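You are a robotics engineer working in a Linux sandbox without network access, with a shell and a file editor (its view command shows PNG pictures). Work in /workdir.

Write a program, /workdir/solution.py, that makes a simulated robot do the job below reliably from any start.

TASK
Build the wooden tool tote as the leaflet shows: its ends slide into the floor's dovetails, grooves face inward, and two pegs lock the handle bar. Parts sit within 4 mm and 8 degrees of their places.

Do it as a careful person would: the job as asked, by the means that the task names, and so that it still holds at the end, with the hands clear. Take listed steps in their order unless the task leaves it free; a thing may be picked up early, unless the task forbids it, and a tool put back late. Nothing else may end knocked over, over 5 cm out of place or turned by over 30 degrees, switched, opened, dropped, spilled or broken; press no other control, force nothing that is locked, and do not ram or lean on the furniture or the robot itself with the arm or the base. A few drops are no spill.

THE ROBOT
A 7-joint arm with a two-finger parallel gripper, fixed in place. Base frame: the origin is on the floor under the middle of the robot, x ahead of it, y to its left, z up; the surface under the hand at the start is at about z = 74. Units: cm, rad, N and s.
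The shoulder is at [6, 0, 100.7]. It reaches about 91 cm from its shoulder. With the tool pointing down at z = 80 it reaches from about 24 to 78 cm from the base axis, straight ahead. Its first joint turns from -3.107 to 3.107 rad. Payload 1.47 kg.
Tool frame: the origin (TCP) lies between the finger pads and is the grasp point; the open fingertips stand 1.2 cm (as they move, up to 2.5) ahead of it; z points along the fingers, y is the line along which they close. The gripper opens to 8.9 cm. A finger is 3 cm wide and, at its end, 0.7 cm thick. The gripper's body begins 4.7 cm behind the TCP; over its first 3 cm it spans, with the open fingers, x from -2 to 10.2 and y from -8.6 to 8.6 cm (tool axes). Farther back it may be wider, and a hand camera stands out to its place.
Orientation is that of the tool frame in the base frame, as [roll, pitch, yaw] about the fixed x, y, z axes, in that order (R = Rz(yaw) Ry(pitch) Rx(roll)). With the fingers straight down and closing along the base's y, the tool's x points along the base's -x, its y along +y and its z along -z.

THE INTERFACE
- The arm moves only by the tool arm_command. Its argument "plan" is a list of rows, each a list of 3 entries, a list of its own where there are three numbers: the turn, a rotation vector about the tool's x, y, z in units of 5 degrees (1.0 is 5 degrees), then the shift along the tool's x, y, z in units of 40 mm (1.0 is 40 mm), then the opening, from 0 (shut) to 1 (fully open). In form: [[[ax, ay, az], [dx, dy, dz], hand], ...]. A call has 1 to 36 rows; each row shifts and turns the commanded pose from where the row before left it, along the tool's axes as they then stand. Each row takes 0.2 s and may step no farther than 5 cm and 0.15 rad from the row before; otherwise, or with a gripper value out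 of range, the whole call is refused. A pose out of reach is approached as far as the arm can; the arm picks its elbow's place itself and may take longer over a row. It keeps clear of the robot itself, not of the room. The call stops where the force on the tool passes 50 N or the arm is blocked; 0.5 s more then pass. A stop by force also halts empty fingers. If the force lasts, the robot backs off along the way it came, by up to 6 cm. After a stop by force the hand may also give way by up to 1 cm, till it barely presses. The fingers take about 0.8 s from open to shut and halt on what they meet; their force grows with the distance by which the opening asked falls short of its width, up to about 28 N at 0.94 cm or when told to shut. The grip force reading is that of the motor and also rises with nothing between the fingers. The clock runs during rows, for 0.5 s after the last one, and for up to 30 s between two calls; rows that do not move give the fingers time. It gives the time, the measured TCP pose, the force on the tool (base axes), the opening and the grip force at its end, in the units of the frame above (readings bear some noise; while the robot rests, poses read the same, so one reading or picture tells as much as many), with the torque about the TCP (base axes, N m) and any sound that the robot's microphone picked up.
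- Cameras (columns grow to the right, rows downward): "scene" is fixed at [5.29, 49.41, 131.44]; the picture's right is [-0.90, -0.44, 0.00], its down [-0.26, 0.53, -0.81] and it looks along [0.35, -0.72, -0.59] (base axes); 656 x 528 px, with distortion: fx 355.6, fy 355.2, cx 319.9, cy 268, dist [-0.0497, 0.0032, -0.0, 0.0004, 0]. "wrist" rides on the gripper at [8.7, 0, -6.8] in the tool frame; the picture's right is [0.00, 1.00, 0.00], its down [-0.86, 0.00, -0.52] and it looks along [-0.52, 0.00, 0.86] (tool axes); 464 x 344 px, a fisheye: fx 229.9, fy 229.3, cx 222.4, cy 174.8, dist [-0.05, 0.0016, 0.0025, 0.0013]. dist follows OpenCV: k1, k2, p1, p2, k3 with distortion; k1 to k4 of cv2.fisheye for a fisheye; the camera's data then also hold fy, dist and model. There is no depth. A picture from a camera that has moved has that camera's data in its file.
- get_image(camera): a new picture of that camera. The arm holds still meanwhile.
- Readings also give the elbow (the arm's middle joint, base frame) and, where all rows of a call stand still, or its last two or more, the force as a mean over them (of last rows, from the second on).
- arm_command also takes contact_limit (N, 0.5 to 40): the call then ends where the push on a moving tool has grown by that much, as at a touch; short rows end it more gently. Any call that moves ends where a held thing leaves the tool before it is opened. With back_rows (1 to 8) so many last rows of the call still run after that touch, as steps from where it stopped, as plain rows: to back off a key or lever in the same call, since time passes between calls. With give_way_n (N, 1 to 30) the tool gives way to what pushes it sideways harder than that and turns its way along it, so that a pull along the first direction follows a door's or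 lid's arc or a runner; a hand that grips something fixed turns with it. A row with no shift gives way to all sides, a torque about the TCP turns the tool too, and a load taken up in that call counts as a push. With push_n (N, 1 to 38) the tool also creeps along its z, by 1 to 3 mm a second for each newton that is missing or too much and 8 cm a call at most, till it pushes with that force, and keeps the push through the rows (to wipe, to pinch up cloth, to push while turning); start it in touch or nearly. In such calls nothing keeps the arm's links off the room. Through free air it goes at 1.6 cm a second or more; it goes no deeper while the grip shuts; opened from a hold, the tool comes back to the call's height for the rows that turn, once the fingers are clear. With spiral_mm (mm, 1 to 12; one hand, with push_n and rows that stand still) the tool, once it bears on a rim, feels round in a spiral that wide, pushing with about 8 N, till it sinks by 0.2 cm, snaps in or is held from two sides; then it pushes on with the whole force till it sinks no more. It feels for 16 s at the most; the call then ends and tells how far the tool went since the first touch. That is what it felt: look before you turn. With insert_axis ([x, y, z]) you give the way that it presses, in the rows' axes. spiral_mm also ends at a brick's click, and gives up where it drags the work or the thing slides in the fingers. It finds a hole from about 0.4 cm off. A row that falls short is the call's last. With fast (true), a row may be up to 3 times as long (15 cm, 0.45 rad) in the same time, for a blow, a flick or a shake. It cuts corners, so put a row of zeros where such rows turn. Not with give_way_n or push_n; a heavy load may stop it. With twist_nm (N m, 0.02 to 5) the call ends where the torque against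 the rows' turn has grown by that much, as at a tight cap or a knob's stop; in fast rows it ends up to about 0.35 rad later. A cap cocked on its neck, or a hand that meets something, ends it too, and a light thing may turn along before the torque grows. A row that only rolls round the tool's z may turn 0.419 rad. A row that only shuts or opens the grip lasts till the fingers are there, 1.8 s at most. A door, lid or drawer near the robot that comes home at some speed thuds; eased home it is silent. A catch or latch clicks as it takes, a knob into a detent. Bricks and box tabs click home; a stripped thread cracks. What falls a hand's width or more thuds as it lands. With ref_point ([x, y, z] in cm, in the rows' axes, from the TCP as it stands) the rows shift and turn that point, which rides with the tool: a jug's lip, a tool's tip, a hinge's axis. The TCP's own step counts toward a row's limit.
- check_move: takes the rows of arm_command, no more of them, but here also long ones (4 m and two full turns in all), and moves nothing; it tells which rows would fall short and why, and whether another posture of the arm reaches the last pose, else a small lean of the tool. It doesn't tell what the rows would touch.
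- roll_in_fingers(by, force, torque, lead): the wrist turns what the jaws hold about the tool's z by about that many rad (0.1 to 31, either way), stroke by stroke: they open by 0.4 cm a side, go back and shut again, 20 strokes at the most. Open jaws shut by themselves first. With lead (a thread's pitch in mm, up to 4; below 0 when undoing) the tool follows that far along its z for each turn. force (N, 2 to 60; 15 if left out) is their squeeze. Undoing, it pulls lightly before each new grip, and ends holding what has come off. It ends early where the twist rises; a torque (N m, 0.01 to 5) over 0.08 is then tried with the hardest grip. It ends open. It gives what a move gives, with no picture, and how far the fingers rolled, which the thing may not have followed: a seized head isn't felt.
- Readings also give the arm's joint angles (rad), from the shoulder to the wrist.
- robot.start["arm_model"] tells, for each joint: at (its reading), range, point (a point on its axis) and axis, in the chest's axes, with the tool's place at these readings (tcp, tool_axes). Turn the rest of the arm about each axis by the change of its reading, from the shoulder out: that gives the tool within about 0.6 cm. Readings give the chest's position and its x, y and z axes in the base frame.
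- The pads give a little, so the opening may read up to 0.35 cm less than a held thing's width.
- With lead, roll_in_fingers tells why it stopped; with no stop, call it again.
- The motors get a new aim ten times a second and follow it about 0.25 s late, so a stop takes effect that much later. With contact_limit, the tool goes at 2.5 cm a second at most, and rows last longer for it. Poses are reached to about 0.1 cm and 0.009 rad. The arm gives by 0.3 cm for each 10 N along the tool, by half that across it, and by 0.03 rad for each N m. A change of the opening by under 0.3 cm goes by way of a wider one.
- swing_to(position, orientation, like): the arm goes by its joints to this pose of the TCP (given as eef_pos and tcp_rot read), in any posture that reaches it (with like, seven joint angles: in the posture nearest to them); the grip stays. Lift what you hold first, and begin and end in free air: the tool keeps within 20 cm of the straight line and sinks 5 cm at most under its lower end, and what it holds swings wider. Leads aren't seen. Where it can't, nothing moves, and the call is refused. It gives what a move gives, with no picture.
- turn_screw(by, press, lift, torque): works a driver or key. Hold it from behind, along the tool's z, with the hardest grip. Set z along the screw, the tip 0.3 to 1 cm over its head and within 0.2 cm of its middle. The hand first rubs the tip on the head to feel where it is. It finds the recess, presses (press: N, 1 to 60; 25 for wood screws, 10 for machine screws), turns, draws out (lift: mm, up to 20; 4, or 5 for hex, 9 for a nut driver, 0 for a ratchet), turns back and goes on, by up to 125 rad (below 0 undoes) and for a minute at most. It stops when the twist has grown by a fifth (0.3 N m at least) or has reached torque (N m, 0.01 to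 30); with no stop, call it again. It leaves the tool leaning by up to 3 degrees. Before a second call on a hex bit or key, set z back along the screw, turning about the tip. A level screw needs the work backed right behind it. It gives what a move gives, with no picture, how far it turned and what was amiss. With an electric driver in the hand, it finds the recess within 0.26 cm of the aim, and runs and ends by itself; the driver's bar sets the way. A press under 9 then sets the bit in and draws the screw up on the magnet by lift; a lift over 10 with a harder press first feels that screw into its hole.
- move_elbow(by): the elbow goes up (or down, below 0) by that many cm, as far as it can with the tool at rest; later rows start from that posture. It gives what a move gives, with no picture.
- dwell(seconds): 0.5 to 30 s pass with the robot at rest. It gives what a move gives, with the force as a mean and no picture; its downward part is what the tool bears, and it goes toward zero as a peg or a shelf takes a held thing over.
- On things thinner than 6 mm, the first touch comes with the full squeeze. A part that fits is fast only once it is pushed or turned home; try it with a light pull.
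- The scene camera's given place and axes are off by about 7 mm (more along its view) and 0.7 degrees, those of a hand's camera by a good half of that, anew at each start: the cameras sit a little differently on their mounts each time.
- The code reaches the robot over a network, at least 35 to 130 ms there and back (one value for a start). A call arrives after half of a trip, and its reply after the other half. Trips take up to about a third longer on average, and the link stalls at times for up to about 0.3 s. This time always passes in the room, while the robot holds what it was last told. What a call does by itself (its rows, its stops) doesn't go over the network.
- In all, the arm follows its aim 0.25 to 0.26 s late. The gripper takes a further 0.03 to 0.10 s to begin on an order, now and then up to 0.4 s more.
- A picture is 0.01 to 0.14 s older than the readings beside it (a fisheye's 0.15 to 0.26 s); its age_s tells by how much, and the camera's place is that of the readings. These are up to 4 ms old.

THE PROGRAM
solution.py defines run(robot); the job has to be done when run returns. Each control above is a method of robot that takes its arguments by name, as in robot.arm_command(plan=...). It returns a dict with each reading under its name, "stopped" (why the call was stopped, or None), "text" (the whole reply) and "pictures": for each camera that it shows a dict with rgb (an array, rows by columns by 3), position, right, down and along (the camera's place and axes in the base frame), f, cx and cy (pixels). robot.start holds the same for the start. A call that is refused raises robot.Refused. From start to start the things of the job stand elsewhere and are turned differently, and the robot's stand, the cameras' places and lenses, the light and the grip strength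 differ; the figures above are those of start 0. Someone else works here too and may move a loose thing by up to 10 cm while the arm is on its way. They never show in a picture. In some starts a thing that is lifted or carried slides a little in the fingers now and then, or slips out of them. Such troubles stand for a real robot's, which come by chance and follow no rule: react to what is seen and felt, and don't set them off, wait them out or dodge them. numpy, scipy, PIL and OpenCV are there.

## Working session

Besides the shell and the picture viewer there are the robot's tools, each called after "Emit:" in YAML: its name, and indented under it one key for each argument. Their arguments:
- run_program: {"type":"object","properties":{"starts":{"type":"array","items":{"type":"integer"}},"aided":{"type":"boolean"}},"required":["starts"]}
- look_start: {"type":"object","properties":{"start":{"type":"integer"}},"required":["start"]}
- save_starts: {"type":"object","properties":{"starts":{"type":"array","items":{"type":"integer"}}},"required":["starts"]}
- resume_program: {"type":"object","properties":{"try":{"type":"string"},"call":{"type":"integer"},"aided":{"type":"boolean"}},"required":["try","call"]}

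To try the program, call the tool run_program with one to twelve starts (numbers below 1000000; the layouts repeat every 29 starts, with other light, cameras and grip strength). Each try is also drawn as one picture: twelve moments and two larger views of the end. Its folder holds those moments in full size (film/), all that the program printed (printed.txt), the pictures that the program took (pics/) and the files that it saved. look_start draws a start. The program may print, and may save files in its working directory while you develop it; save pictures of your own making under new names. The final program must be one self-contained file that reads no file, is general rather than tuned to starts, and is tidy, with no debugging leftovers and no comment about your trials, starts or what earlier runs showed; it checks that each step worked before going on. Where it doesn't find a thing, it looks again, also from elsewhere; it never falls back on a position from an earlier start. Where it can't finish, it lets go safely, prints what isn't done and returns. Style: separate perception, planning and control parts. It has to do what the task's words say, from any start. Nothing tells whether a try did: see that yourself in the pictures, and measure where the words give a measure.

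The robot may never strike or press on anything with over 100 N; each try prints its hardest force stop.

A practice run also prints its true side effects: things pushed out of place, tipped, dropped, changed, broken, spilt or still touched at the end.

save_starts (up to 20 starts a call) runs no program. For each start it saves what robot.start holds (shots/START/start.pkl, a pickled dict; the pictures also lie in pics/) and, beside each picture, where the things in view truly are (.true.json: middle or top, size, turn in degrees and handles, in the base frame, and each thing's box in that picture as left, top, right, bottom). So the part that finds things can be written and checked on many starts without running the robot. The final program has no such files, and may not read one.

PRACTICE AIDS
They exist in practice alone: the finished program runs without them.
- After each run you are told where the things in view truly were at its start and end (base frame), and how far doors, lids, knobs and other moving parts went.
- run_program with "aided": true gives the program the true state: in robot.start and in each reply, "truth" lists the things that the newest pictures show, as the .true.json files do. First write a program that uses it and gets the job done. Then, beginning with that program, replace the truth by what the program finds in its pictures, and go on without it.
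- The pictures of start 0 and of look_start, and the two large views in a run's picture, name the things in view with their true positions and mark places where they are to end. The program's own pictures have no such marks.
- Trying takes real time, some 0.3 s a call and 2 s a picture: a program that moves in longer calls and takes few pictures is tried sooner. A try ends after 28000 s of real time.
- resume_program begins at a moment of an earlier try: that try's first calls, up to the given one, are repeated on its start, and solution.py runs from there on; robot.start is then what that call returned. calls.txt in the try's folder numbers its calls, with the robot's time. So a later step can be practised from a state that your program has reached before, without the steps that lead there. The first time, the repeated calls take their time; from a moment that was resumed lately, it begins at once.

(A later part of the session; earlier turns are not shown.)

```bash
cd /workdir; cat src/5_job.py
```

```text
# ======================================================================================
# The job
# ======================================================================================

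class Lookout:
    """Takes the empty hand about and keeps the world's model true to the pictures."""

    def __init__(self, robot):
        self.arm, self.world = Arm(robot), World()
        self.first_picture = robot.start["pictures"]["scene"]
        self.built = set()
        self.trails = {}

    def on_board(self, T):
        return self.world.kit.T @ T

    def aim(self):
        """The pose that the tool was told to hold, on the board."""
        return inverse(self.world.kit.T) @ self.arm.aim

    def hover(self, goal):
        """Takes the empty hand over everything to a pose given on the board."""
        way = Planner(self.world).overpass(self.aim(), goal, round(self.arm.opening))
        self.arm.move(*[(self.on_board(T), 3.5) for T in way + [goal]])
        self.arm.trim()

    def look(self, *cameras):
        return [self.world.view(self.arm.picture(camera), self.arm.tool, self.arm.opening) for camera in cameras]

    def look_from(self, spots):
        """Wrist pictures from those of the tool poses that the arm reaches."""
        views = []
        for spot in spots:
            way = Planner(self.world).overpass(self.aim(), spot, round(self.arm.opening))
            if self.arm.reaches([self.on_board(T) for T in way + [spot]]):
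                self.hover(spot)
                views += self.look("wrist")
        return views

    def match(self, views, free, reaches=(8, 4, 2, 2)):
        """Matches the board, the tote and the given frames with new pictures."""
        world = self.world
        loose = {world.kit: NUDGED, world.floor: IN_STOPS, **{part: IN_PLAY for part in self.built}, **free}
        if not all(view.fisheye for view in views):
            loose[world.scene_camera] = STEADY
        support = world.fit(views, loose, reaches=reaches, expected={world.floor: pose()})
        world.tool.T = self.arm.tool
        return support

    def inspect(self, part, uncertainty, *cameras):
        """Sees exactly where a part is, from where the hand is."""
        views, expected = self.look("wrist", *cameras), part.T
        share = self.match(views, {part: uncertainty})[part].share
        if max(share, self.world.refit(views, part, part, uncertainty, [expected] + lengthwise(part)).share) < 0.55:
            self.lose(part)
            raise Trouble("it is not where it should be")

    def lose(self, part, trail=None):
        self.trails[part] = trail or [self.world.place_of(part)]
        self.world.missing.add(part)

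    def find_board(self):
        """Places the board roughly; where the pictures do not show it, looks from elsewhere."""
        world, arm = self.world, self.arm
        views = [world.view(self.first_picture, arm.tool, arm.opening)]
        arm.move((at_height(arm.aim, max(arm.aim[2, 3], lookout(0)[2, 3] - 5)), 3))
        for azimuth in (20, -30, 70, None):
            score, world.kit.T = world.guess_kit(views)
            if score > 0.3:
                world.fit(views, {world.kit: (2, 2, 1, 0.001, 0.001, 0.04)}, reaches=(10, 6, 3))
                first = at_height(self.on_board(SURVEY_POSES[0]), arm.aim[2, 3])
                arm.swing(first, ready_joints(first))
                if self.survey():
                    return
            if azimuth is not None:
                arm.swing(lookout(azimuth), ready_joints(lookout(azimuth)))
                views = self.look("wrist", "scene")
        raise Trouble("the board is not to be seen")

    def survey(self):
        """Goes over the board to place it exactly and learn how the cameras sit; tells whether it is there."""
        world, arm = self.world, self.arm
        free = {world.kit: (2, 2, 1, 0.002, 0.002, 0.04), world.wrist_camera: (0.5, 0.5, 0.5, 0.01, 0.01, 0.01)}
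        expected = {world.kit: shift(*world.kit.T[:3, 3]) @ turn("z", heading(world.kit.T)),
                    world.wrist_camera: CAMERA_MOUNT, world.floor: pose()}
        views = []
        for spot in SURVEY_POSES:
            arm.move(*[(self.on_board(spot), 3.5)] * 3)
            views += self.look("wrist")
            support = world.fit(views, free, reaches=(14, 8, 4) if len(views) == 1 else (8, 4), expected=expected)
            if support[world.floor].share < 0.4:
                return False
            arm.prepare_opening(3)
        free.update({part: resting(part.T) for part in world.parts.values()})
        free[world.floor] = IN_STOPS
        for _ in range(2):
            support = world.fit(views, free, reaches=(3, 2), expected=expected)
            world.learn_spread(views)
        scene = self.look("scene")
        for reaches in ((10, 6, 3, 2), (2,)):
            world.fit(scene, {world.scene_camera: (1, 1, 1, 0.015, 0.015, 0.015)}, reaches=reaches)
            world.learn_spread(scene)
        self.account_for_parts(views, support)
        return True

    def account_for_parts(self, views, support):
        """Searches the views for the parts that are missing or that they deny."""
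        world = self.world
        for part in world.parts.values():
            if part not in self.built and support[part].share < 0.6 and support[part].balance < -10:
                self.lose(part)
        for part in world.parts.values():
            if part in world.missing:
                racks = [joint.goal for joint in rack_joints(part.shape, world.room(part))]
                Search(world, part, views, self.trails[part]).run([self.trails[part][-1], seat_of(part, world)] + racks)

    def take_stock(self, wanted):
        """Looks over the board, from ever more places, till the wanted part is accounted for."""
        world, views = self.world, []
        near = self.trails[wanted][-1] if wanted in world.missing else world.place_of(wanted)
        for spots in search_poses(apply(near, wanted.shape.middle)):
            views += self.look_from(spots)
            if not views:
                continue
            loose = {part: resting(world.place_of(part)) for part in world.parts.values()
                     if part not in self.built and part not in world.missing}
            support = self.match(views, loose)
            if support[world.fittings].share < 0.4:
                world.kit.T = world.guess_kit(views)[1]
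                support = self.match(views, {world.kit: (2, 2, 0.1, 0.002, 0.002, 0.04), **loose}, (14, 8, 4, 2))
            self.account_for_parts(views, support)
            if wanted not in world.missing:
                return
        raise Trouble("it is not to be found")


class Builder(Lookout):
    """Moves the parts into their joints, checks each and tries again where a step fails."""
    ROUNDS = 10

    def __init__(self, robot):
        super().__init__(robot)
        self.held, self.slides = None, 0

    # ---- holding

    def grip(self):
        """The tool's pose in the held part's frame."""
        return inverse(self.world.grip.T @ self.held.T)

    def held_pose(self):
        return inverse(self.world.kit.T) @ self.arm.tool @ inverse(self.grip())

    def tool_for(self, T):
        """The tool's pose that puts the held part at a pose given on the board."""
        return self.on_board(T) @ self.grip()

    def feel_to(self, T, step, force):
        return self.arm.attempt((self.tool_for(T), step), contact_limit=force)

    def ease_home(self, T, way):
        """Takes the held part the last bit to a pose, and makes up for what the arm lags along a direction."""
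        self.feel_to(T, 0.05, 8)
        for _ in range(3):
            short = (T[:3, 3] - self.held_pose()[:3, 3]) @ way
            if 0.04 < abs(short) < 0.4:
                self.arm.attempt((self.on_board(shift(*(short * way)) @ self.aim()), 0.05), contact_limit=6)

    def check_hold(self, touched=False):
        """Sees how the tote stands and whether the held part has slid in the fingers; returns the views."""
        world, views = self.world, self.look("wrist", "scene")
        self.match(views, {world.grip: HELD_FAST}, (4, 3, 2))
        self.slides += world.follow_slide(views, self.held, touched or self.slides > 0)
        self.arm.trim()
        return views

    def approach(self, part, move, opening):
        """Takes the hand to the start of a move and sees that the part is still there."""
        part.T = part.T @ move.naming
        planned = self.world.place_of(part)
        self.arm.prepare_opening(opening)
        self.hover(shift(*move.run_up) @ planned @ move.grip)
        self.inspect(part, resting(planned))
        if gap(planned, self.world.place_of(part)) > 1.5:
            raise Trouble("it has been moved")

    def push(self, part, move):
        """Sets the shut fingertips behind a part, pushes it along and sees where it has got to."""
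        world, arm = self.world, self.arm
        self.approach(part, move, 0)
        arm.attempt((self.on_board(world.place_of(part) @ move.grip), 0.3), contact_limit=3)
        arm.attempt((at_height(self.on_board(move.joint.goal @ move.grip), arm.aim[2, 3]), 0.3), contact_limit=6)
        arm.back_off()
        arm.move(*[(shift(z=3) @ arm.aim, 0.6)] * 2)
        self.lose(part, [world.place_of(part), move.joint.goal])
        self.take_stock(part)

    def pick(self, part, move):
        world, arm = self.world, self.arm
        self.approach(part, move, move.width + FINGER_PLAY)
        outside, near, goal = (self.on_board(shift(*back) @ world.place_of(part) @ move.grip)
                               for back in (move.run_up, 0.4 * unit(move.run_up), (0, 0, 0)))
        arm.attempt((outside, 1), (near, 0.5), (goal, 0.1), contact_limit=5)
        if gap(arm.tool, goal) > 0.5 or not arm.grip(move.width):
            arm.set_opening(move.width + FINGER_PLAY)
            arm.move((outside, 0.8))
            raise Trouble("the fingers did not get hold of it")
        off = to_vector(inverse(arm.tool) @ goal) * (1, 0, 1, 0, 1, 0)
        world.grip.T, part.T, part.parent = from_vector(off), inverse(move.grip), world.grip
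        world.tool.T, self.held, self.slides = arm.tool, part, 0

    def carry(self, planner, joint):
        """Lifts the held part clear and takes it to the start of a joint. After a touch it looks and goes higher."""
        arm = self.arm
        for sag in SAG + np.arange(3):
            load = planner.load(self.grip(), round(arm.opening, 1), sag)
            top = planner.clear_above(self.aim(), load)
            way = [self.on_board(T) for T in [top] + planner.route(top, joint.start @ self.grip(), load)]
            if (arm.attempt((shift(z=0.4) @ arm.aim, 0.2), (way[0], 0.5), contact_limit=8)
                    and arm.attempt(*[(T, 1) for T in way], contact_limit=4)):
                arm.attempt(*arm.easing(self.tool_for(joint.start), step=0.4), contact_limit=4)
                return
            arm.back_off()
            self.check_hold(touched=True)
        raise Trouble("it catches on something")

    def let_go(self):
        """Opens the fingers a little and takes them off the part."""
        world, arm, part = self.world, self.arm, self.held
        grip, width = self.grip(), round(arm.opening, 1)
        part.T, part.parent, self.held = self.held_pose(), world.kit, None
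        run_up = Planner(world, part).run_up(part.T, grip, width)
        away = self.on_board(shift(*(-5 * DOWN if run_up is None else run_up)) @ self.aim())
        arm.prepare_opening(width + FINGER_PLAY)
        arm.move((arm.aim, 1), *[(away, 1.2)] * 3)
        arm.trim()

    def put_away(self):
        """Frees the hand after a step has failed."""
        world, arm, part = self.world, self.arm, self.held
        if arm.opening < 0.3:
            self.lose(part, [inverse(world.kit.T) @ T @ inverse(self.grip()) for T in arm.trail])
            part.T, part.parent, self.held = self.trails[part][-1], world.kit, None
            return
        planner = Planner(world, part)
        joints = [joint for joint in rack_joints(part.shape, planner.room)
                  if planner.hand_fits(joint.poses_from(joint.depth) @ self.grip(), round(arm.opening, 1)).all()]
        try:
            if not joints:
                raise Trouble("no rack can take it")
            joint = min(joints, key=lambda joint: gap(self.tool_for(joint.goal), arm.aim))
            self.carry(planner, joint)
            self.check_hold(touched=True)
            self.slide(joint)
        except Trouble:
            if arm.opening < 0.3:
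                raise
            height = apply(self.held_pose(), part.shape.corners)[:, 2].min()
            arm.attempt((shift(z=-height) @ arm.aim, 0.4), contact_limit=3)
        self.let_go()
        self.lose(part)

    # ---- joining

    def slide(self, joint, short=0.0, force=4.0):
        """Slides the held part along a joint till it is so far short of the goal.

        Where it catches on a rim it feels round; elsewhere, or if that has not helped, it backs off and looks.
        """
        arm, least_left, stalls = self.arm, np.inf, 0
        marks = [mark for rim in joint.rims for mark in ((rim + 0.3, 0.4), (rim - 0.5, 0.07))] + [(short + 0.3, 0.3)]
        while True:
            left = joint.left(self.held_pose())
            legs = [(self.tool_for(joint.short_by(mark)), step) for mark, step in marks if short < mark < left]
            if arm.attempt(*legs, (self.tool_for(joint.short_by(short)), 0.08), contact_limit=force):
                return
            left = joint.left(self.held_pose())
            if abs(left - short) < 0.25:
                return
            stalls, least_left = (0 if left < least_left - 0.5 else stalls + 1), min(left, least_left)
            if stalls > 2:
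                break
            if stalls != 1 and any(abs(left - rim) < 0.7 for rim in joint.rims):
                arm.feel_round(self.world.kit.T[:3, :3] @ joint.way, 3, 0.3)
                if joint.astray(self.held_pose()):
                    break
            else:
                back = joint.short_by(left + 0.3 * np.sign(left - short))
                self.feel_to(shift(z=0.05 * (-1) ** stalls) @ back, 0.1, 10)
                self.check_hold(touched=True)
                force += 2
        raise Trouble("it does not go in")

    def line_up(self, part, short=None):
        """Looks, sets the held part in line with its joint and returns that. After a slide it looks again."""
        for _ in range(3):
            slides = self.slides
            self.check_hold()
            joint = joint_of(part, self.world)
            goal = joint.short_by(joint.left(self.held_pose()) if short is None else short)
            self.arm.attempt(*self.arm.easing(self.tool_for(goal), step=0.4), contact_limit=4)
            if self.slides == slides:
                break
        return joint

    def fit_end(self, part):
        joint = self.line_up(part)
        if joint.left(self.held_pose()) > 1:
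            self.slide(joint, 0.4, 5)
            self.match(self.look("wrist"), {self.world.grip: (0.1, 0.03, 0.05, 0.002, 0.005, 0.002)})
            self.arm.trim()
        self.ease_home(joint_of(part, self.world).goal, joint.way)

    def fit_from_above(self, part):
        joint = joint_of(part, self.world)
        for rim, short in zip(joint.rims, [rim + 0.8 for rim in joint.rims[1:]] + [0]):
            if joint.left(self.held_pose()) > rim:
                joint = self.line_up(part, rim + 0.7)
            if joint.left(self.held_pose()) > short:
                self.slide(joint, short)

    def wiggle(self, joint, start, end, rows, sway, heave):
        """Moves the bar along and sways it, so that an end that it has tilted can fall back upright."""
        k = np.arange(1, rows + 1)
        fade = np.minimum((rows - k) / 8, 1)
        path = np.c_[np.interp(k, (0, rows - 8), (start, end)), sway * fade * np.sin(k * np.pi / 4),
                     heave * fade * np.sin(k * np.pi / 14)]
        legs = [(self.tool_for(joint.goal @ shift(*p)), 1) for p in path]
        return self.arm.attempt(*legs, contact_limit=7) or self.feel_to(joint.short_by(end), 0.1, 6)

    def ends_upright(self, touched=False):
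        """Whether both ends' windows stand over their slots."""
        views = self.check_hold(touched)
        return all(self.world.lean_of(self.world.parts[name], views) < 0.35 for name in ENDS)

    def enter_window(self, part, halfway):
        """Works the bar's tip into the next window. A miss hardly pushes back, but it tilts the ends."""
        for misses, sway in enumerate((0.25, 0.35, 0.45)):
            joint = joint_of(part, self.world, halfway)
            rim = joint.rims[-1]
            self.arm.move(*self.arm.easing(self.tool_for(joint.short_by(rim + 0.8)), step=0.5), contact_limit=6)
            self.ends_upright(touched=misses > 0)
            joint = joint_of(part, self.world, halfway)
            self.feel_to(joint.short_by(rim - 0.1), 0.1, 4)
            if self.wiggle(joint, rim - 0.1, rim - 1.0, 36, sway, sway / 2) and self.ends_upright():
                return
        raise Trouble("it does not go into the window")

    def fit_bar(self, part, halfway):
        joint = joint_of(part, self.world, halfway)
        if joint.left(self.held_pose()) > joint.rims[-1] - 0.5:
            self.enter_window(part, halfway)
            joint = joint_of(part, self.world, halfway)
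        left = joint.left(self.held_pose())
        if left > 4:
            self.arm.move((self.tool_for(joint.short_by(1)), 0.5), contact_limit=6)
            left = 1
        if not (self.wiggle(joint, left, 0, 72 if left > 1.5 else 24, 0.15, 0.05) and self.ends_upright()):
            raise Trouble("it drags the ends along")
        goal = shift(z=-0.08) @ joint_of(part, self.world, halfway).goal
        centred = shift(z=0.07) @ self.world.floor.T @ SEATS[part.name]
        self.ease_home(goal if halfway else between(goal, centred, 0.5), joint.way)

    def press_peg(self, part):
        """Presses a peg down with the fingertips, which also tells whether it is home."""
        arm, home = self.arm, self.on_board(press_pose(seat_of(part, self.world)))
        above = shift(z=3) @ home
        arm.prepare_opening(0)
        arm.move(*[(above, 1)] * 4)
        for force in (8, 18):
            arm.attempt((shift(z=-0.7) @ home, 0.15), contact_limit=force)
            proud = arm.tool[2, 3] - home[2, 3]
            if proud < 0.35:
                break
        arm.prepare_opening(3)
        arm.move(*[(above, 1)] * 3)
        if proud < -0.45:
            self.lose(part)
            raise Trouble("it is not in its hole")
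        return proud if proud > 0.35 else 0.0

    # ---- deciding

    def first_in_reach(self, planner, moves, straight):
        for move in itertools.islice(moves, 25):
            way = planner.outline(move, self.aim(), straight)
            if way and self.arm.reaches([self.on_board(T) for T in way]):
                return move
        return None

    def choose(self, planner, joints, exact_only, entered=False):
        """The easiest move into one of the joints that the arm reaches, or None."""
        return self.first_in_reach(planner, planner.moves(joints, exact_only, entered), entered)

    def choose_rack(self, planner):
        """The easiest move into another rack, if need be with the part on end; or None."""
        shape = planner.part.shape
        for on_end in (False, True):
            racks = [rack for rack in rack_joints(shape, planner.room, on_end)
                     if rack.left_for(shape, planner.place) is None]
            move = self.choose(planner, racks, False)
            if move:
                return move
        return None

    def choose_detour(self, planner):
        """A move that lays the part down where it can be gripped for a rack; or None."""
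        for joint in lying_joints(planner.part.shape, planner.room):
            move = self.choose(planner, [joint], False)
            if move and self.choose_rack(planner.supposing(joint.goal)):
                return move
        return None

    def plan(self, part, joint=None, entered=False):
        """A planner and its move: into the joint if a grip allows it, or else to a place for a better grip.

        A part that no other place would serve better may be taken with no room to spare.
        Where the hand has no room at all, the leaflet is taken to stand a little farther back.
        """
        racked = any(rack.left_for(part.shape, self.world.place_of(part)) is not None
                     for rack in rack_joints(part.shape, self.world.room(part)))
        for leeway in (0, 1, 2, 3):
            planner = Planner(self.world, part, leeway)
            move = joint and self.choose(planner, [joint], True, entered)
            if not move and joint and (racked or entered):
                move = self.choose(Planner(self.world, part, leeway, spare=0), [joint], True, entered)
            if not move and not entered:
                move = self.choose_rack(planner) or self.choose_detour(planner)
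            if move:
                return planner, move
        move = self.first_in_reach(planner, planner.pushes(), True)
        if not move:
            raise Trouble(f"there is no way to grip the {part.name}")
        return planner, move

    def stow(self, part, planner, move):
        """Brings a part to a place out of the way, where it can be gripped better."""
        if not move.width:
            return self.push(part, move)
        self.pick(part, move)
        self.carry(planner, move.joint)
        self.check_hold()
        if move.joint.rims:
            self.slide(move.joint)
        else:
            self.feel_to(move.joint.goal, 0.15, 3)
        self.let_go()
        part.T = settled(at_height(part.T, move.joint.goal[2, 3]), part.shape)
        self.inspect(part, resting(part.T))

    def join(self, part, halfway, retreat, entered):
        """Fits the held part and lets it go. If that fails, draws it back."""
        try:
            if part.shape is BAR:
                self.fit_bar(part, halfway)
            elif part.shape is END:
                self.fit_end(part)
            else:
                self.fit_from_above(part)
        except Slipped:
            raise
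        except Trouble:
            if not self.arm.attempt(*[(self.tool_for(T), 0.3) for T in retreat], contact_limit=12) or entered:
                self.let_go()
            raise
        self.let_go()
        proud = self.press_peg(part) if part.shape is PEG else 0.0
        seat = shift(z=proud) @ seat_of(part, self.world)
        part.T = at_height(part.T, seat[2, 3]) if part.shape in (END, BAR) else seat
        self.inspect(part, SEATED, "scene")

    def advance(self, part):
        """Makes the next move that brings a part nearer to its seat."""
        world = self.world
        left = joint_of(part, world).left_for(part.shape, world.place_of(part))
        entered = left is not None
        halfway = part.shape is BAR and not (entered and left < SLOT_X + 1.5)
        joint = joint_of(part, world, halfway)
        for other in world.parts.values():
            if other not in (part, *self.built, *world.missing) and not entered and blocks(other, part, joint, world):
                return self.stow(other, *self.plan(other))
        planner, move = self.plan(part, joint, entered)
        if move.joint is not joint:
            return self.stow(part, planner, move)
        self.pick(part, move)
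        if not entered:
            self.carry(planner, joint)
        self.join(part, halfway, [self.held_pose()] if entered else [joint.mouth, joint.start], entered)

    def is_home(self, part, slack):
        """Whether a part sits in its seat; one that slides in sideways may be so far short of it or beyond."""
        off, angle = misfit(part, seat_of(part, self.world), self.world)
        way = joint_of(part, self.world).way
        along = abs(off @ way) < slack if part.shape in (END, BAR) else off[2] < 0.25
        return part not in self.world.missing and along and np.linalg.norm(np.cross(off, way)) < 0.45 and angle < 4

    def install(self, part):
        unsure = part in self.world.missing
        self.built.discard(part)
        for attempt in range(self.ROUNDS):
            try:
                if self.held:
                    self.put_away()
                if unsure:
                    self.take_stock(part)
                    unsure = False
                if not self.is_home(part, 0.15 + 0.03 * attempt):
                    self.advance(part)
                if self.is_home(part, 0.15 + 0.03 * attempt):
                    part.attach(self.world.floor)
                    self.built.add(part)
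                    return
            except Trouble as trouble:
                print(f"Trouble with the {part.name}: {trouble}.")
                unsure = True
        raise Trouble(f"the {part.name} is not in its place")

    def review(self):
        """Looks the tote over and returns the parts that are not in their places."""
        world = self.world
        views = self.look_from(REVIEW_POSES)
        support = self.match(views, {part: SEATED for part in self.built})
        faults = []
        for name, part in world.parts.items():
            off, angle = misfit(part, world.floor.T @ SEATS[name], world)
            if part not in self.built or support[part].share < 0.4 or np.linalg.norm(off) > 0.4 or angle > 8:
                faults.append(name)
        return faults

    def free_hand(self):
        """Lets go safely of whatever is held, and rises."""
        for _ in range(2):
            if self.held:
                with contextlib.suppress(Trouble):
                    self.put_away()
        self.arm.attempt((at_height(self.arm.aim, max(self.arm.aim[2, 3], TABLE_Z + 26)), 2))

    def build(self):
        """Returns the names of the parts that are not in their places at the end."""
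        try:
            self.find_board()
            for name in STEPS:
                self.install(self.world.parts[name])
            return self.review()
        except Trouble as trouble:
            print(f"Giving up: {trouble}.")
            self.free_hand()
            return [name for name, part in self.world.parts.items() if part not in self.built]


def run(robot):
    faults = Builder(robot).build()
    print(f"Not done: {', '.join(faults)}." if faults else "The tote is built.")
```

```bash
cd /workdir; cat src/4_planning.py
```

```text
# ======================================================================================
# Planning
# ======================================================================================

SHOULDER = np.array([6.0, 0.0, 100.7])
ARM_LENGTH = 64.9      # from the shoulder to the wrist, stretched out
WRIST_OFFSET = (24.7, 7.6)    # from the TCP to the wrist, along the tool and across it
CLEAR_Z = 19.5         # at this height over the board the empty hand clears the tote
DOWN = np.array([0.0, 0.0, -1.0])
FINGER_PLAY = 1.3      # how much wider than a part the fingers open
SAG = 1.2              # how far a carried part may slide in the fingers without touching anything

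# Where the parts belong, in the floor's frame and in the leaflet's order.
SEATS = {
    "first end": shift(SLOT_X, 0, FLOOR_TOP - TAIL_HEIGHT),
    "second end": shift(-SLOT_X, 0, FLOOR_TOP - TAIL_HEIGHT) @ turn("z", 180),
    "first side": shift(0, GROOVE_Y, 0.3) @ turn("z", 180),
    "second side": shift(0, -GROOVE_Y, 0.3),
    "first divider": shift(5.5, 0, FLOOR_TOP),
    "second divider": shift(0, 0, FLOOR_TOP),
    "third divider": shift(-5.5, 0, FLOOR_TOP),
    "handle bar": shift(0, 0, 12.7),
    "first peg": shift(PEG_HOLE_X, 0, 13.7 - PEG_SHANK),
    "second peg": shift(-PEG_HOLE_X, 0, 13.7 - PEG_SHANK),
}
ENDS = ("first end", "second end")

# The ends slide easily in their dovetails, so they are looked over once more before the bar goes in.
STEPS = (*list(SEATS)[:7], *ENDS, *list(SEATS)[7:])

# The parts that take each kind of part, and the height on it at which they first meet.
TAKERS = {SIDE: (ENDS, 7.2), DIVIDER: (("first side", "second side"), 5.6), BAR: (ENDS, 0.0),
          PEG: (("handle bar",), PEG_SHANK)}

# The half turns that leave a part the same.
SYMMETRIES = {END: "", SIDE: "", DIVIDER: "xyz", BAR: "xyz", PEG: "z"}

# How deep a part goes into its rack.
RACK_DEPTH = {END: 2.4, SIDE: 2.2, DIVIDER: 1.8, BAR: 0.0, PEG: 2.0}

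# Where there is room to lay a part down: x, y and the level.
OPEN_SPOTS = [(0, 0, FLOOR_TOP), (-3, -11, 0), (-3, 11, 0), (26, 0, 0), (-27, 1, 0), (27, 11, 0)]

# How the parts can be pinched: the axis across the fingers, the width, the points between the pads,
# and whether that holds the part exactly enough to fit it.
PINCHES = {
    END: [(0, 1.2, [(0, 0, 10.3)], True), (0, 1.2, [(0, y, 3) for y in (-3.5, 3.5)], False),
          (1, 6.0, [(0, 0, 13.2)], False)],
    SIDE: [(1, 1.0, [(x, 0, z) for x in (-8, -2, 2, 8) for z in (1.8, 5.4)], True),
           (2, 7.2, [(x, 0, 3.6) for x in (-8, -2, 2, 8)], False)],
    DIVIDER: [(0, 0.8, [(0, y, z) for y in (-3.5, -2.5, 0, 2.5, 3.5) for z in (1.1, 4.57)], True),
              (2, 5.67, [(0, y, 2.83) for y in (-3.5, -2, 0, 2, 3.5)], False)],
    BAR: [(axis, 2.0, [(x, 0, 0) for x in (-8, -6, -3, 3, 6, 8)], True) for axis in (1, 2)],
    PEG: [(0, 1.16, [(0, 0, 4.75)], True), (0, 1.16, [(0, 0, 3.6), (0, 0, 2.2)], False),
          (1, 2.36, [(0, 0, 4.3), (0, 0, 5.0)], False), (2, 4.97, [(0, 0, 2.48)], False)],
}


def downward(x, y, z, facing=90, lean=0):
    """A tool pose that points down, with the camera towards the heading `facing` and the fingers leaning that way."""
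    return shift(x, y, z) @ turn("z", facing) @ turn("x", 180) @ turn("y", lean)


SURVEY_POSES = [downward(0, 0, 25), downward(-20, 0, 21, 90, 20), downward(-10, -2, 19.5, 10),
                downward(4, 0, 9, 0), downward(4, 0, 9, 90, -15), downward(2, 0, 9, 180), downward(22, -2, 19.5)]
REVIEW_POSES = [downward(9, -5, 22, 135, 20), downward(-9, -5, 22, 45, 20), downward(0, -3, 25, 90, 10)]


def lookout(azimuth):
    """A pose in the base frame, high over the table, from which to look for the board."""
    return turn("z", azimuth) @ downward(42, 0, TABLE_Z + 38, 0, 20)


def search_poses(near):
    """Rounds of tool poses from which to look for a part: around a point, over the whole board, then obliquely."""
    x, y = np.clip(near[0], -26, 26), np.clip(near[1], -10, 6)
    return [[downward(x + 11, y - 2, 23, 160, 20), downward(x, y - 7, 23, 90, 20), downward(x - 11, y - 2, 23, 20, 20)],
            [downward(u, -8, 27, 90, 25) for u in (-24, 0, 24)],
            [downward(x - 14, y - 8, 21, 45, 45), downward(x, y + 1, 21, 90, 0), downward(x + 14, y - 8, 21, 135, 45)]]


def ready_joints(goal):
    """A posture with the elbow up for a tool pose that points down."""
    azimuth = np.arctan2(*(goal[:2, 3] - SHOULDER[:2])[::-1])
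    roll = (azimuth - np.radians(heading(goal)) + np.pi) % (2 * np.pi) - np.pi
    return [float(azimuth), -0.4, 0.0, 2.1, 0.0, 1.3, float(roll)]


def namings(shape):
    return [pose()] + [shape.turned(axis, 180) for axis in SYMMETRIES[shape]]


def seat_of(part, world):
    """Where the part belongs on the board, given how the parts that take it really stand."""
    seat = world.floor.T @ SEATS[part.name]
    if part.shape not in TAKERS:
        return seat
    names, height = TAKERS[part.shape]
    joints = []
    for name in names:
        there, joint = SEATS[name], apply(SEATS[part.name], (0, 0, height))
        if len(names) == 2:
            across = np.argmax(np.abs(there[:2, 3]))
            joint[across] = there[across, 3]
        joints.append((apply(world.floor.T, joint), apply(world.place_of(world.parts[name]) @ inverse(there), joint)))
    planned, real = np.array(joints).transpose(1, 0, 2)
    span, offsets = planned[-1] - planned[0], real - planned
    yaw = np.cross(span, offsets[-1] - offsets[0])[2] / max(span @ span, 1)
    mean = offsets.mean(0) * {BAR: (0, 1, 0), PEG: (1, 1, 1)}.get(part.shape, (1, 1, 0))
    return shift(*mean) @ pose(seat[:3, 3], turn("z", np.degrees(yaw))[:3, :3] @ seat[:3, :3])


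def misfit(part, seat, world):
    """The shift of the part's middle from a seat, and its turn in degrees."""
    T = min((world.place_of(part) @ naming for naming in namings(part.shape)), key=lambda T: gap(T, seat))
    return (apply(T, part.shape.middle) - apply(seat, part.shape.middle),
            np.degrees(np.linalg.norm(to_vector(inverse(seat) @ T)[3:])))


class Joint:
    """A straight way by which a part goes to a goal.

    The rims are the distances from the goal at which the part enters something. The gate is the point
    where it first does so, and the part comes to the way's mouth from `aside`.
    """

    def __init__(self, goal, way, rims, gate=None, aside=(0, 0, 0)):
        self.goal, self.way, self.rims = goal, np.array(way, float), rims
        self.depth = max(rims, default=0)
        self.mouth = self.short_by(self.depth + 0.8)
        self.gate = self.mouth[:3, 3] if gate is None else gate
        self.start = shift(*aside) @ self.mouth

    def short_by(self, distance):
        return shift(*(-distance * self.way)) @ self.goal

    def left(self, T):
        return (self.goal[:3, 3] - T[:3, 3]) @ self.way

    def astray(self, T):
        """Whether a part at the pose is off the way."""
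        on_way = self.short_by(self.left(T))
        off = apply(T @ inverse(on_way), self.gate) - self.gate
        turned = np.linalg.norm(to_vector(inverse(on_way) @ T)[3:])
        return turned > 0.5 or np.linalg.norm(np.cross(off, self.way)) > 0.6

    def holds(self, T):
        """Whether a part at the pose has entered already."""
        return -5 < self.left(T) < self.depth and not self.astray(T)

    def left_for(self, shape, T):
        """How far a part at the pose has still to go, however its frame is named; None if it has not entered."""
        return next((self.left(T @ naming) for naming in namings(shape) if self.holds(T @ naming)), None)

    def poses_from(self, left):
        return np.array([self.short_by(distance) for distance in np.linspace(left, 0, 2 + int(abs(left) / 2))])


def joint_of(part, world, halfway=False):
    """The way into the part's seat. The bar needs a new grip `halfway`, where it balances in the first end."""
    seat, planned = seat_of(part, world), world.floor.T @ SEATS[part.name]
    if part.shape is END:
        way = world.floor.T[:3, 1]
        return Joint(shift(z=0.08) @ seat, way, (9.9,), seat[:3, 3] - 5 * way, (0, 0, 1.4))
    if part.shape is BAR:
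        line = shift(z=0.15) @ seat
        goal, rims = (line @ shift(SLOT_X), (15.9,)) if halfway else (line, (27.4, 4.4))
        return Joint(goal, -line[:3, 0], rims, apply(line, (SLOT_X, 0, 0)), (1, 0, 0))
    if part.shape is PEG:
        # The play in its hole lets a peg make up for that of the bar. It drops the last bit, as the end is in the way.
        drop = np.r_[np.clip((planned - seat)[:2, 3], -0.1, 0.1), -1.55]
        rim = at_height(seat, max(seat[2, 3], planned[2, 3]) + PEG_SHANK)
        return Joint(shift(*drop) @ rim, unit(drop), (1.55,), aside=(1.6 * np.sign(seat[0, 3]), 0, 0.7))
    joint = Joint(shift(z=0.1) @ seat, DOWN, (7.1, 4.35, 1.4) if part.shape is SIDE else (5.6,))
    place = world.place_of(part)
    if part.shape is SIDE and joint.holds(place) and joint.left(place) < joint.rims[1]:
        # Once in the grooves, a side takes the ends along; what counts then is that it clears the floor's edge.
        return Joint(planned @ shift(0, -0.05, 0.1), DOWN, joint.rims)
    return joint


def press_pose(seat):
    """Where the shut fingertips touch a peg that is home, clear of the end beside it."""
    x, y, z = apply(seat, (0, 0, PEG.high[2] + 0.1 + fingertip_lead(0)))
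    return downward(x + 0.3 * np.sign(x), y, z)


def blocks(other, part, joint, world):
    """Whether another part lies in the way that a part takes into its joint."""
    way = np.r_[joint.poses_from(joint.left(joint.mouth)), [joint.start]]
    return other.shape.distance(apply(inverse(world.place_of(other)) @ way, part.shape.skin)).min() < 1.2


def rack_joints(shape, room, on_end=False):
    """The ways into the free racks for a shape; a plate can also stand on end in them."""
    stances = [pose()]
    if on_end:
        stances = [shape.turned("xyz"[np.argmin(shape.size)], angle) for angle in (90, -90) if shape in (SIDE, DIVIDER)]
    joints = []
    for (kind, rack), stance, half_turn in itertools.product(RACKS.values(), stances, (0, 180)):
        if kind is shape and room.clearance(rack, [shape.middle]) > 0.3:
            lowest = apply(stance, shape.corners)[:, 2].min() - shape.low[2]
            goal = shift(z=0.1 - lowest) @ rack @ turn("z", half_turn) @ stance
            if room.clearance(goal, shape.skin) > -0.15:
                joints.append(Joint(goal, DOWN, (RACK_DEPTH[shape],)))
    return joints


def lying_joints(shape, room):
    """The ways to lay a part down: on top of an empty rack, where the fingers get well round it, or on the board."""
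    spots = [(*rack[:2, 3], RACK_DEPTH[kind], heading(rack) + 90 * (kind is not SIDE), 180)
             for kind, rack in RACKS.values() if kind in (END, SIDE, DIVIDER) and shape in (SIDE, DIVIDER)]
    spots += [(x, y, z, 0, 45) for x, y, z in OPEN_SPOTS]
    stances = [turn("x", face) if shape in (SIDE, BAR) else turn("z", 90) @ turn("y", face) for face in (90, -90)]
    stances += [turn("x", edge) for edge in (76, -76) if shape is PEG]
    joints = []
    for (x, y, z, along, step), stance in itertools.product(spots, stances):
        lying = stance @ shift(*-shape.middle)
        for yaw in range(0, 360, step):
            goal = shift(x, y, z - apply(lying, shape.corners)[:, 2].min()) @ turn("z", along + yaw) @ lying
            if room.clearance(shift(z=0.6) @ goal, shape.skin) > 0.5:
                joints.append(Joint(goal, DOWN, ()))
    return joints


@functools.lru_cache(maxsize=None)
def grips_of(shape):
    """For each pinch, a stack of tool poses in the part's frame, the width and whether it is fit for the joints."""
    grips = []
    for axis, width, points, exact in PINCHES[shape]:
        closing, depth = [turn("z", -90), pose(), turn("x", 90)][axis], shift(z=1.2 - fingertip_lead(width))
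        grips.append((np.array([shift(*point) @ closing @ turn("y", angle) @ turn("z", flip) @ depth
                                for point, angle, flip in itertools.product(points, range(0, 360, 15), (0, 180))]),
                      width, exact))
    return grips


def tool_poses(c):
    """The poses for rows of position, facing and two tilts."""
    rotations = Rotation.from_rotvec(c[:, 3:4] * (0, 0, 1)) * Rotation.from_rotvec(np.c_[c[:, 4:], np.zeros(len(c))])
    return poses(c[:, :3], rotations * Rotation.from_rotvec((np.pi, 0, 0)))


def leg_poses(a, b, cm, rad):
    """Poses from one set of tool coordinates to another, at most so far apart."""
    count = max(np.linalg.norm(b[:3] - a[:3]) / cm, np.linalg.norm(b[3:] - a[3:]) / rad, 1)
    return tool_poses(np.linspace(a, b, int(np.ceil(count)) + 1)[1:])


# A way to move a part: how its frame is renamed, the tool's pose in that frame, the width held,
# the shift from which the tool comes in, and the joint to which the part goes.
Move = collections.namedtuple("Move", "naming grip width run_up joint")


class Planner:
    """Chooses grips and ways for the hand that keep clear of all known things but the part to be moved."""
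    MARGIN = 1.1

    def __init__(self, world, part=None, leeway=0.0, spare=0.12):
        self.room, self.part, self.spare = world.room(part, leeway), part, spare
        self.place = part and world.place_of(part)
        self.shoulder = apply(inverse(world.kit.T), SHOULDER)

    def in_reach(self, T):
        """For each of a stack of tool poses, whether the arm is long enough for it."""
        back = T[:, :3, 3] - WRIST_OFFSET[0] * T[:, :3, 2] - self.shoulder
        along = (back * T[:, :3, 2]).sum(1)
        across = np.linalg.norm(np.cross(back, T[:, :3, 2]), axis=1)
        return np.hypot(along, across - WRIST_OFFSET[1]) < ARM_LENGTH - 1

    def coordinates(self, T):
        """Position, facing and tilts of a tool pose. The facing is counted so that the wrist keeps off its stop."""
        R = Rotation.from_matrix(T[:3, :3] * (1, -1, -1))
        ahead = np.arctan2(*(T[:2, 3] - self.shoulder[:2])[::-1])
        facing = (2 * np.arctan2(*R.as_quat()[2:]) - ahead + np.pi) % (2 * np.pi) - np.pi + ahead
        return np.r_[T[:3, 3], facing, (Rotation.from_rotvec((0, 0, -facing)) * R).as_rotvec()[:2]]

    @staticmethod
    def _corners(path):
        """Poses along a path of tool coordinates; each corner comes twice, so that the arm does not cut it."""
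        legs = [leg_poses(a, b, np.inf, 0.6) for a, b in zip(path, path[1:]) if np.abs(a - b).max() > 1e-6]
        return [T for leg in legs for T in (*leg, leg[-1])]

    def overpass(self, start, goal, opening):
        """A way for the empty hand over everything."""
        a, b = self.coordinates(start), self.coordinates(goal)
        for z in np.arange(CLEAR_Z, 40, 2):
            high_a, high_b = (np.r_[c[:2], max(c[2], z), c[3:]] for c in (a, b))
            if self.room.clearance(leg_poses(high_a, high_b, 1.5, 0.1), hand_shape(opening).skin, 0).min() > 1.4:
                return self._corners([a, high_a, high_b, b])
        raise Trouble("there is no free way for the hand")

    def load(self, grip, width, sag=SAG):
        """Points on the hand and on the held part, in the tool's frame, with room for the part to slide so far."""
        part = apply(inverse(grip), self.part.shape.skin)
        return np.vstack([hand_shape(width).skin[::2], part[::2], part + (0, 0, sag)])

    def clear_above(self, T, load):
        """The tool pose raised till its load is clear of everything."""
        for rise in np.arange(0, 18, 0.25):
            if self.room.clearance(shift(z=rise) @ T, load, 0) > self.MARGIN:
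                return shift(z=rise) @ T
        raise Trouble("there is no room above it")

    def route(self, start, goal, load):
        """A free way for the loaded hand that is short, low and well inside the board, as poses after the start."""
        a, b = self.coordinates(start), self.coordinates(self.clear_above(goal, load))
        rises = (0, 1.5, 3, 5, 8, 11, 14, 18)
        stops = [tuple(a[:2]), tuple(b[:2]), *itertools.product(range(-32, 33, 8), (-11.5, -9.5, -7, 0, 7, 9.5, 11.5))]
        paths = np.array([[a, (*a[:2], za, *a[3:]), (a[0], y if square else a[1], za, *a[3:]), (x, y, za, *turned),
                           (x, y, zb, *turned), (*b[:2], zb, *b[3:]), b]
                          for za, zb, (x, y), turned, square in
                          itertools.product(a[2] + rises, b[2] + rises, stops, (a[3:], b[3:]), (False, True))])
        lengths = np.linalg.norm(np.diff(paths[..., :3], axis=1), axis=2)
        heights = (paths[:, 1:, 2] + paths[:, :-1, 2]) / 2 - min(a[2], b[2])
        breadth = np.ptp(apply(self.place, self.part.shape.corners)[:, 1])
        outward = np.maximum(np.abs(paths[..., 1]) + breadth / 2 - 13, 0)
        risks = 0.15 * heights + 0.7 * (outward[:, 1:] + outward[:, :-1])
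        costs = (lengths * (1 + risks) + 2 * (lengths > 0.01)).sum(1)

        @functools.lru_cache(maxsize=None)
        def free(p, q):
            leg = leg_poses(np.array(p), np.array(q), 0.9, 0.06)
            return self.in_reach(leg).all() and self.room.clearance(leg, load, 0).min() > self.MARGIN - 0.3

        for path in paths[np.argsort(costs)]:
            corners = [tuple(c) for c in path]
            if all(free(p, q) for p, q in zip(corners, corners[1:])):
                return self._corners(path)
        raise Trouble("there is no free way for it")

    def hand_fits(self, T, width):
        """For each of a stack of tool poses, whether the hand has room there, both shut on a width and opened."""
        skin = np.vstack([hand_shape(opening).skin for opening in (width, min(width + FINGER_PLAY, FULL_OPENING))])
        fingers = skin[:, 2] > -2
        least = np.minimum(self.room.clearance(T, skin[fingers]), self.room.clearance(T, skin[~fingers]) - 0.28)
        return (least > self.spare) & self.in_reach(T)

    def _strain(self, T):
        """How awkward a tool pose is for the arm."""
        c = self.coordinates(T)
        ahead = np.arctan2(*(T[:2, 3] - self.shoulder[:2])[::-1])
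        inward = max(-unit(T[:2, 3] - self.shoulder[:2]) @ T[:2, 2], 0)
        return c[4:] @ c[4:] + 0.01 * (c[3] - ahead) ** 4 + 0.3 * inward ** 2

    def run_up(self, place, grip, width):
        """The shift that takes the opened hand off the part to where it can rise freely; or None."""
        shape, tool = self.part.shape, place @ grip
        hand, shifts = hand_shape(min(width + FINGER_PLAY, FULL_OPENING)).skin, []
        for way in (upward(tool), -tool[:3, 2]):
            tools = np.array([shift(*(back * way)) @ tool for back in range(16)])
            apart = shape.distance(apply(inverse(place) @ tools, hand)).min(1)
            length = np.argmax(apart > 1.4)
            above = np.array([shift(z=rise) @ tools[length] for rise in (0, 2, 4, 7, 10)])
            if (length and apart[:length].min() > 0.15 and self.hand_fits(np.r_[tools[1:length], above], width).all()
                    and shape.distance(apply(inverse(place) @ above, hand)).min() > 1):
                shifts.append(length * way)
        return min(shifts, key=np.linalg.norm, default=None)

    def _drawn_back(self, tools, width):
        """Those of the tool poses for which the hand finds room within 2 cm, each drawn back as far as it needs."""
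        ways = np.array([upward(T) for T in tools]).reshape(-1, 3)
        raised = poses(2 * ways, Rotation.identity()) @ tools
        fits = self.hand_fits(raised, width)
        tools, ways, raised = tools[fits], ways[fits], raised[fits]
        for step in (2, 1, 0.5, 0.25, 0.125, 0.06):
            lower = poses(-step * ways, Rotation.identity()) @ raised
            better = self.hand_fits(lower, width) & (lower[:, 2, 3] > tools[:, 2, 3] - 1e-6)
            raised[better] = lower[better]
        return raised

    def holds(self):
        """For each pinch, the grips that the hand can take on the part where it is, with enough of it on the pads."""
        holds = []
        for grips, width, exact in grips_of(self.part.shape):
            tools = self.place @ grips
            grips = inverse(self.place) @ self._drawn_back(tools[tools[:, 2, 2] < 0.05], width)
            pad = np.mgrid[-1.45:1.5:0.1, 0:1, -2.95:0:0.1].reshape(3, -1).T + (0, 0, fingertip_lead(width))
            areas = (self.part.shape.distance(apply(grips, pad)) < 0).sum(1) * 0.01
            holds.append((grips[areas > 0.3], areas[areas > 0.3], width, exact))
        return holds

    def _options(self, joints, exact_only, entered):
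        """Joints, namings and grips with which the hand has room at both ends of the way, each with a cost."""
        shape = self.part.shape
        for joint, naming, (grips, areas, width, exact) in itertools.product(joints, namings(shape), self.holds):
            place, grips = self.place @ naming, inverse(naming) @ grips
            if (exact_only and not exact) or (entered and not joint.holds(place)):
                continue
            index = np.flatnonzero((joint.goal @ grips)[:, 2, 2] < 0.05)
            for i in index[self.hand_fits(joint.goal @ grips[index], width)]:
                grip, tools = grips[i], (place @ grips[i], joint.goal @ grips[i])
                lever = sum(np.linalg.norm((T[:3, :3] @ (apply(grip, (0, 0, 1.2)) - shape.middle))[:2])
                            for T in (place, joint.goal))
                cost = sum(map(self._strain, tools)) + (0.02 + 0.04 / areas[i] ** 2) * lever + 0.01 * gap(*tools)
                yield cost + 0.5 * (shape is BAR and not tip_in_view(grip)), joint, naming, grip, width

    def moves(self, joints, exact_only, entered=False):
        """The ways to take the part into one of the joints, the easiest first."""
        for _, joint, naming, grip, width in sorted(self._options(joints, exact_only, entered), key=lambda o: o[0]):
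            place = self.place @ naming
            if self.hand_fits(joint.poses_from(joint.left(place if entered else joint.mouth)) @ grip, width).all():
                run_up = self.run_up(place, grip, width)
                if run_up is not None and self.run_up(joint.goal, grip, width) is not None:
                    yield Move(naming, grip, width, run_up, joint)

    def _behind(self, way):
        """Tool poses in the part's frame from which the shut fingertips push it along a direction, the best first."""
        shape, lead, ahead = self.part.shape, fingertip_lead(0), np.degrees(np.arctan2(way[1], way[0]))
        x, y, _ = apply(self.place, shape.middle)
        heights = apply(self.place, shape.corners)[:, 2]
        backs = poses(np.outer(np.arange(0, 20, 0.2), -way), Rotation.identity())
        tips = hand_shape(0).skin[hand_shape(0).skin[:, 2] > -1]
        for lean, facing, z in itertools.product((0, 20, -20, 40, -40), (90, 270, 0, 180), (0.35, 0.8, 1.5)):
            tool = downward(x, y, heights.min() + z, ahead + facing, lean) @ shift(1.6 * np.sign(lean), 0, -lead)
            grips = inverse(self.place) @ backs @ tool
            apart = shape.distance(apply(grips, tips)).min(1)
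            if apart.min() < -0.15 and apart[-1] > 0.4:
                yield grips[np.flatnonzero(apart < 0.4)[-1] + 1]

    def _promise(self, place):
        """How good it would be to have pushed the part to a place, where it falls flat if it can."""
        shape = self.part.shape
        flat = self.room.lowered(levelled(place, shape, np.argmin(shape.size))[None], shape.skin)[0]
        x, y, z = apply(place, shape.middle)
        if apply(flat, shape.middle)[2] < z - 0.4:
            place = settled(shift(z=0.2) @ flat, shape)
        grips = sum(len(hold[0]) for hold in self.supposing(place).holds)
        return min(grips, 25) - 0.2 * gap(self.place, place) - max(abs(x) - 34, 0) - 2 * max(abs(y) - 11, 0)

    def pushes(self):
        """The ways to push the part off with the shut fingertips, the most promising first."""
        skin = self.part.shape.skin + np.linalg.solve(self.place[:3, :3], (0, 0, 0.3))
        ways, least = [], min(self.room.clearance(self.place, skin), 0) - 0.12
        for far, angle in itertools.product((2.5, 4.5, 7, 11), range(0, 360, 30)):
            way = np.array([shift(*apply(turn("z", angle), (x, 0, 0))) @ self.place for x in np.linspace(0, far, 22)])
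            if self.room.clearance(way, skin).min() > least:
                ways.append(way)
        for way in sorted(ways, key=lambda way: -self._promise(way[-1])):
            joint = Joint(way[-1], unit(way[-1, :3, 3] - way[0, :3, 3]), ())
            for grip in self._behind(joint.way):
                run_up = self.run_up(self.place, grip, 0) if self.hand_fits(way[::3] @ grip, 0).all() else None
                if run_up is not None:
                    yield Move(pose(), grip, 0, run_up, joint)

    def supposing(self, place):
        """A planner for the part at another place."""
        other = copy.copy(self)
        other.place = place
        vars(other).pop("holds", None)
        return other

    def outline(self, move, start, straight):
        """The main tool poses of a move, straight or carried, to try whether the arm reaches them; or none."""
        tool = self.place @ move.naming @ move.grip
        try:
            way = self.overpass(start, shift(*move.run_up) @ tool, move.width) + [tool]
            if not straight:
                load = self.load(move.grip, move.width)
                way += self.route(self.clear_above(tool, load), move.joint.start @ move.grip, load)
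        except Trouble:
            return []
        return way + [move.joint.goal @ move.grip]


def upward(tool):
    """The steepest direction in which the fingers can slide along the faces that they pinch."""
    return unit(-DOWN - tool[2, 1] * tool[:3, 1]) if abs(tool[2, 1]) < 0.9 else -tool[:3, 2]


def tip_in_view(grip):
    """Whether the wrist camera has the bar's leading tip before it, with this grip."""
    x, y, z = apply(inverse(grip @ CAMERA_MOUNT), (BAR.low[0] - 1.5, 0, 1))
    return np.hypot(x, y) < 0.85 * z and y < 0
```

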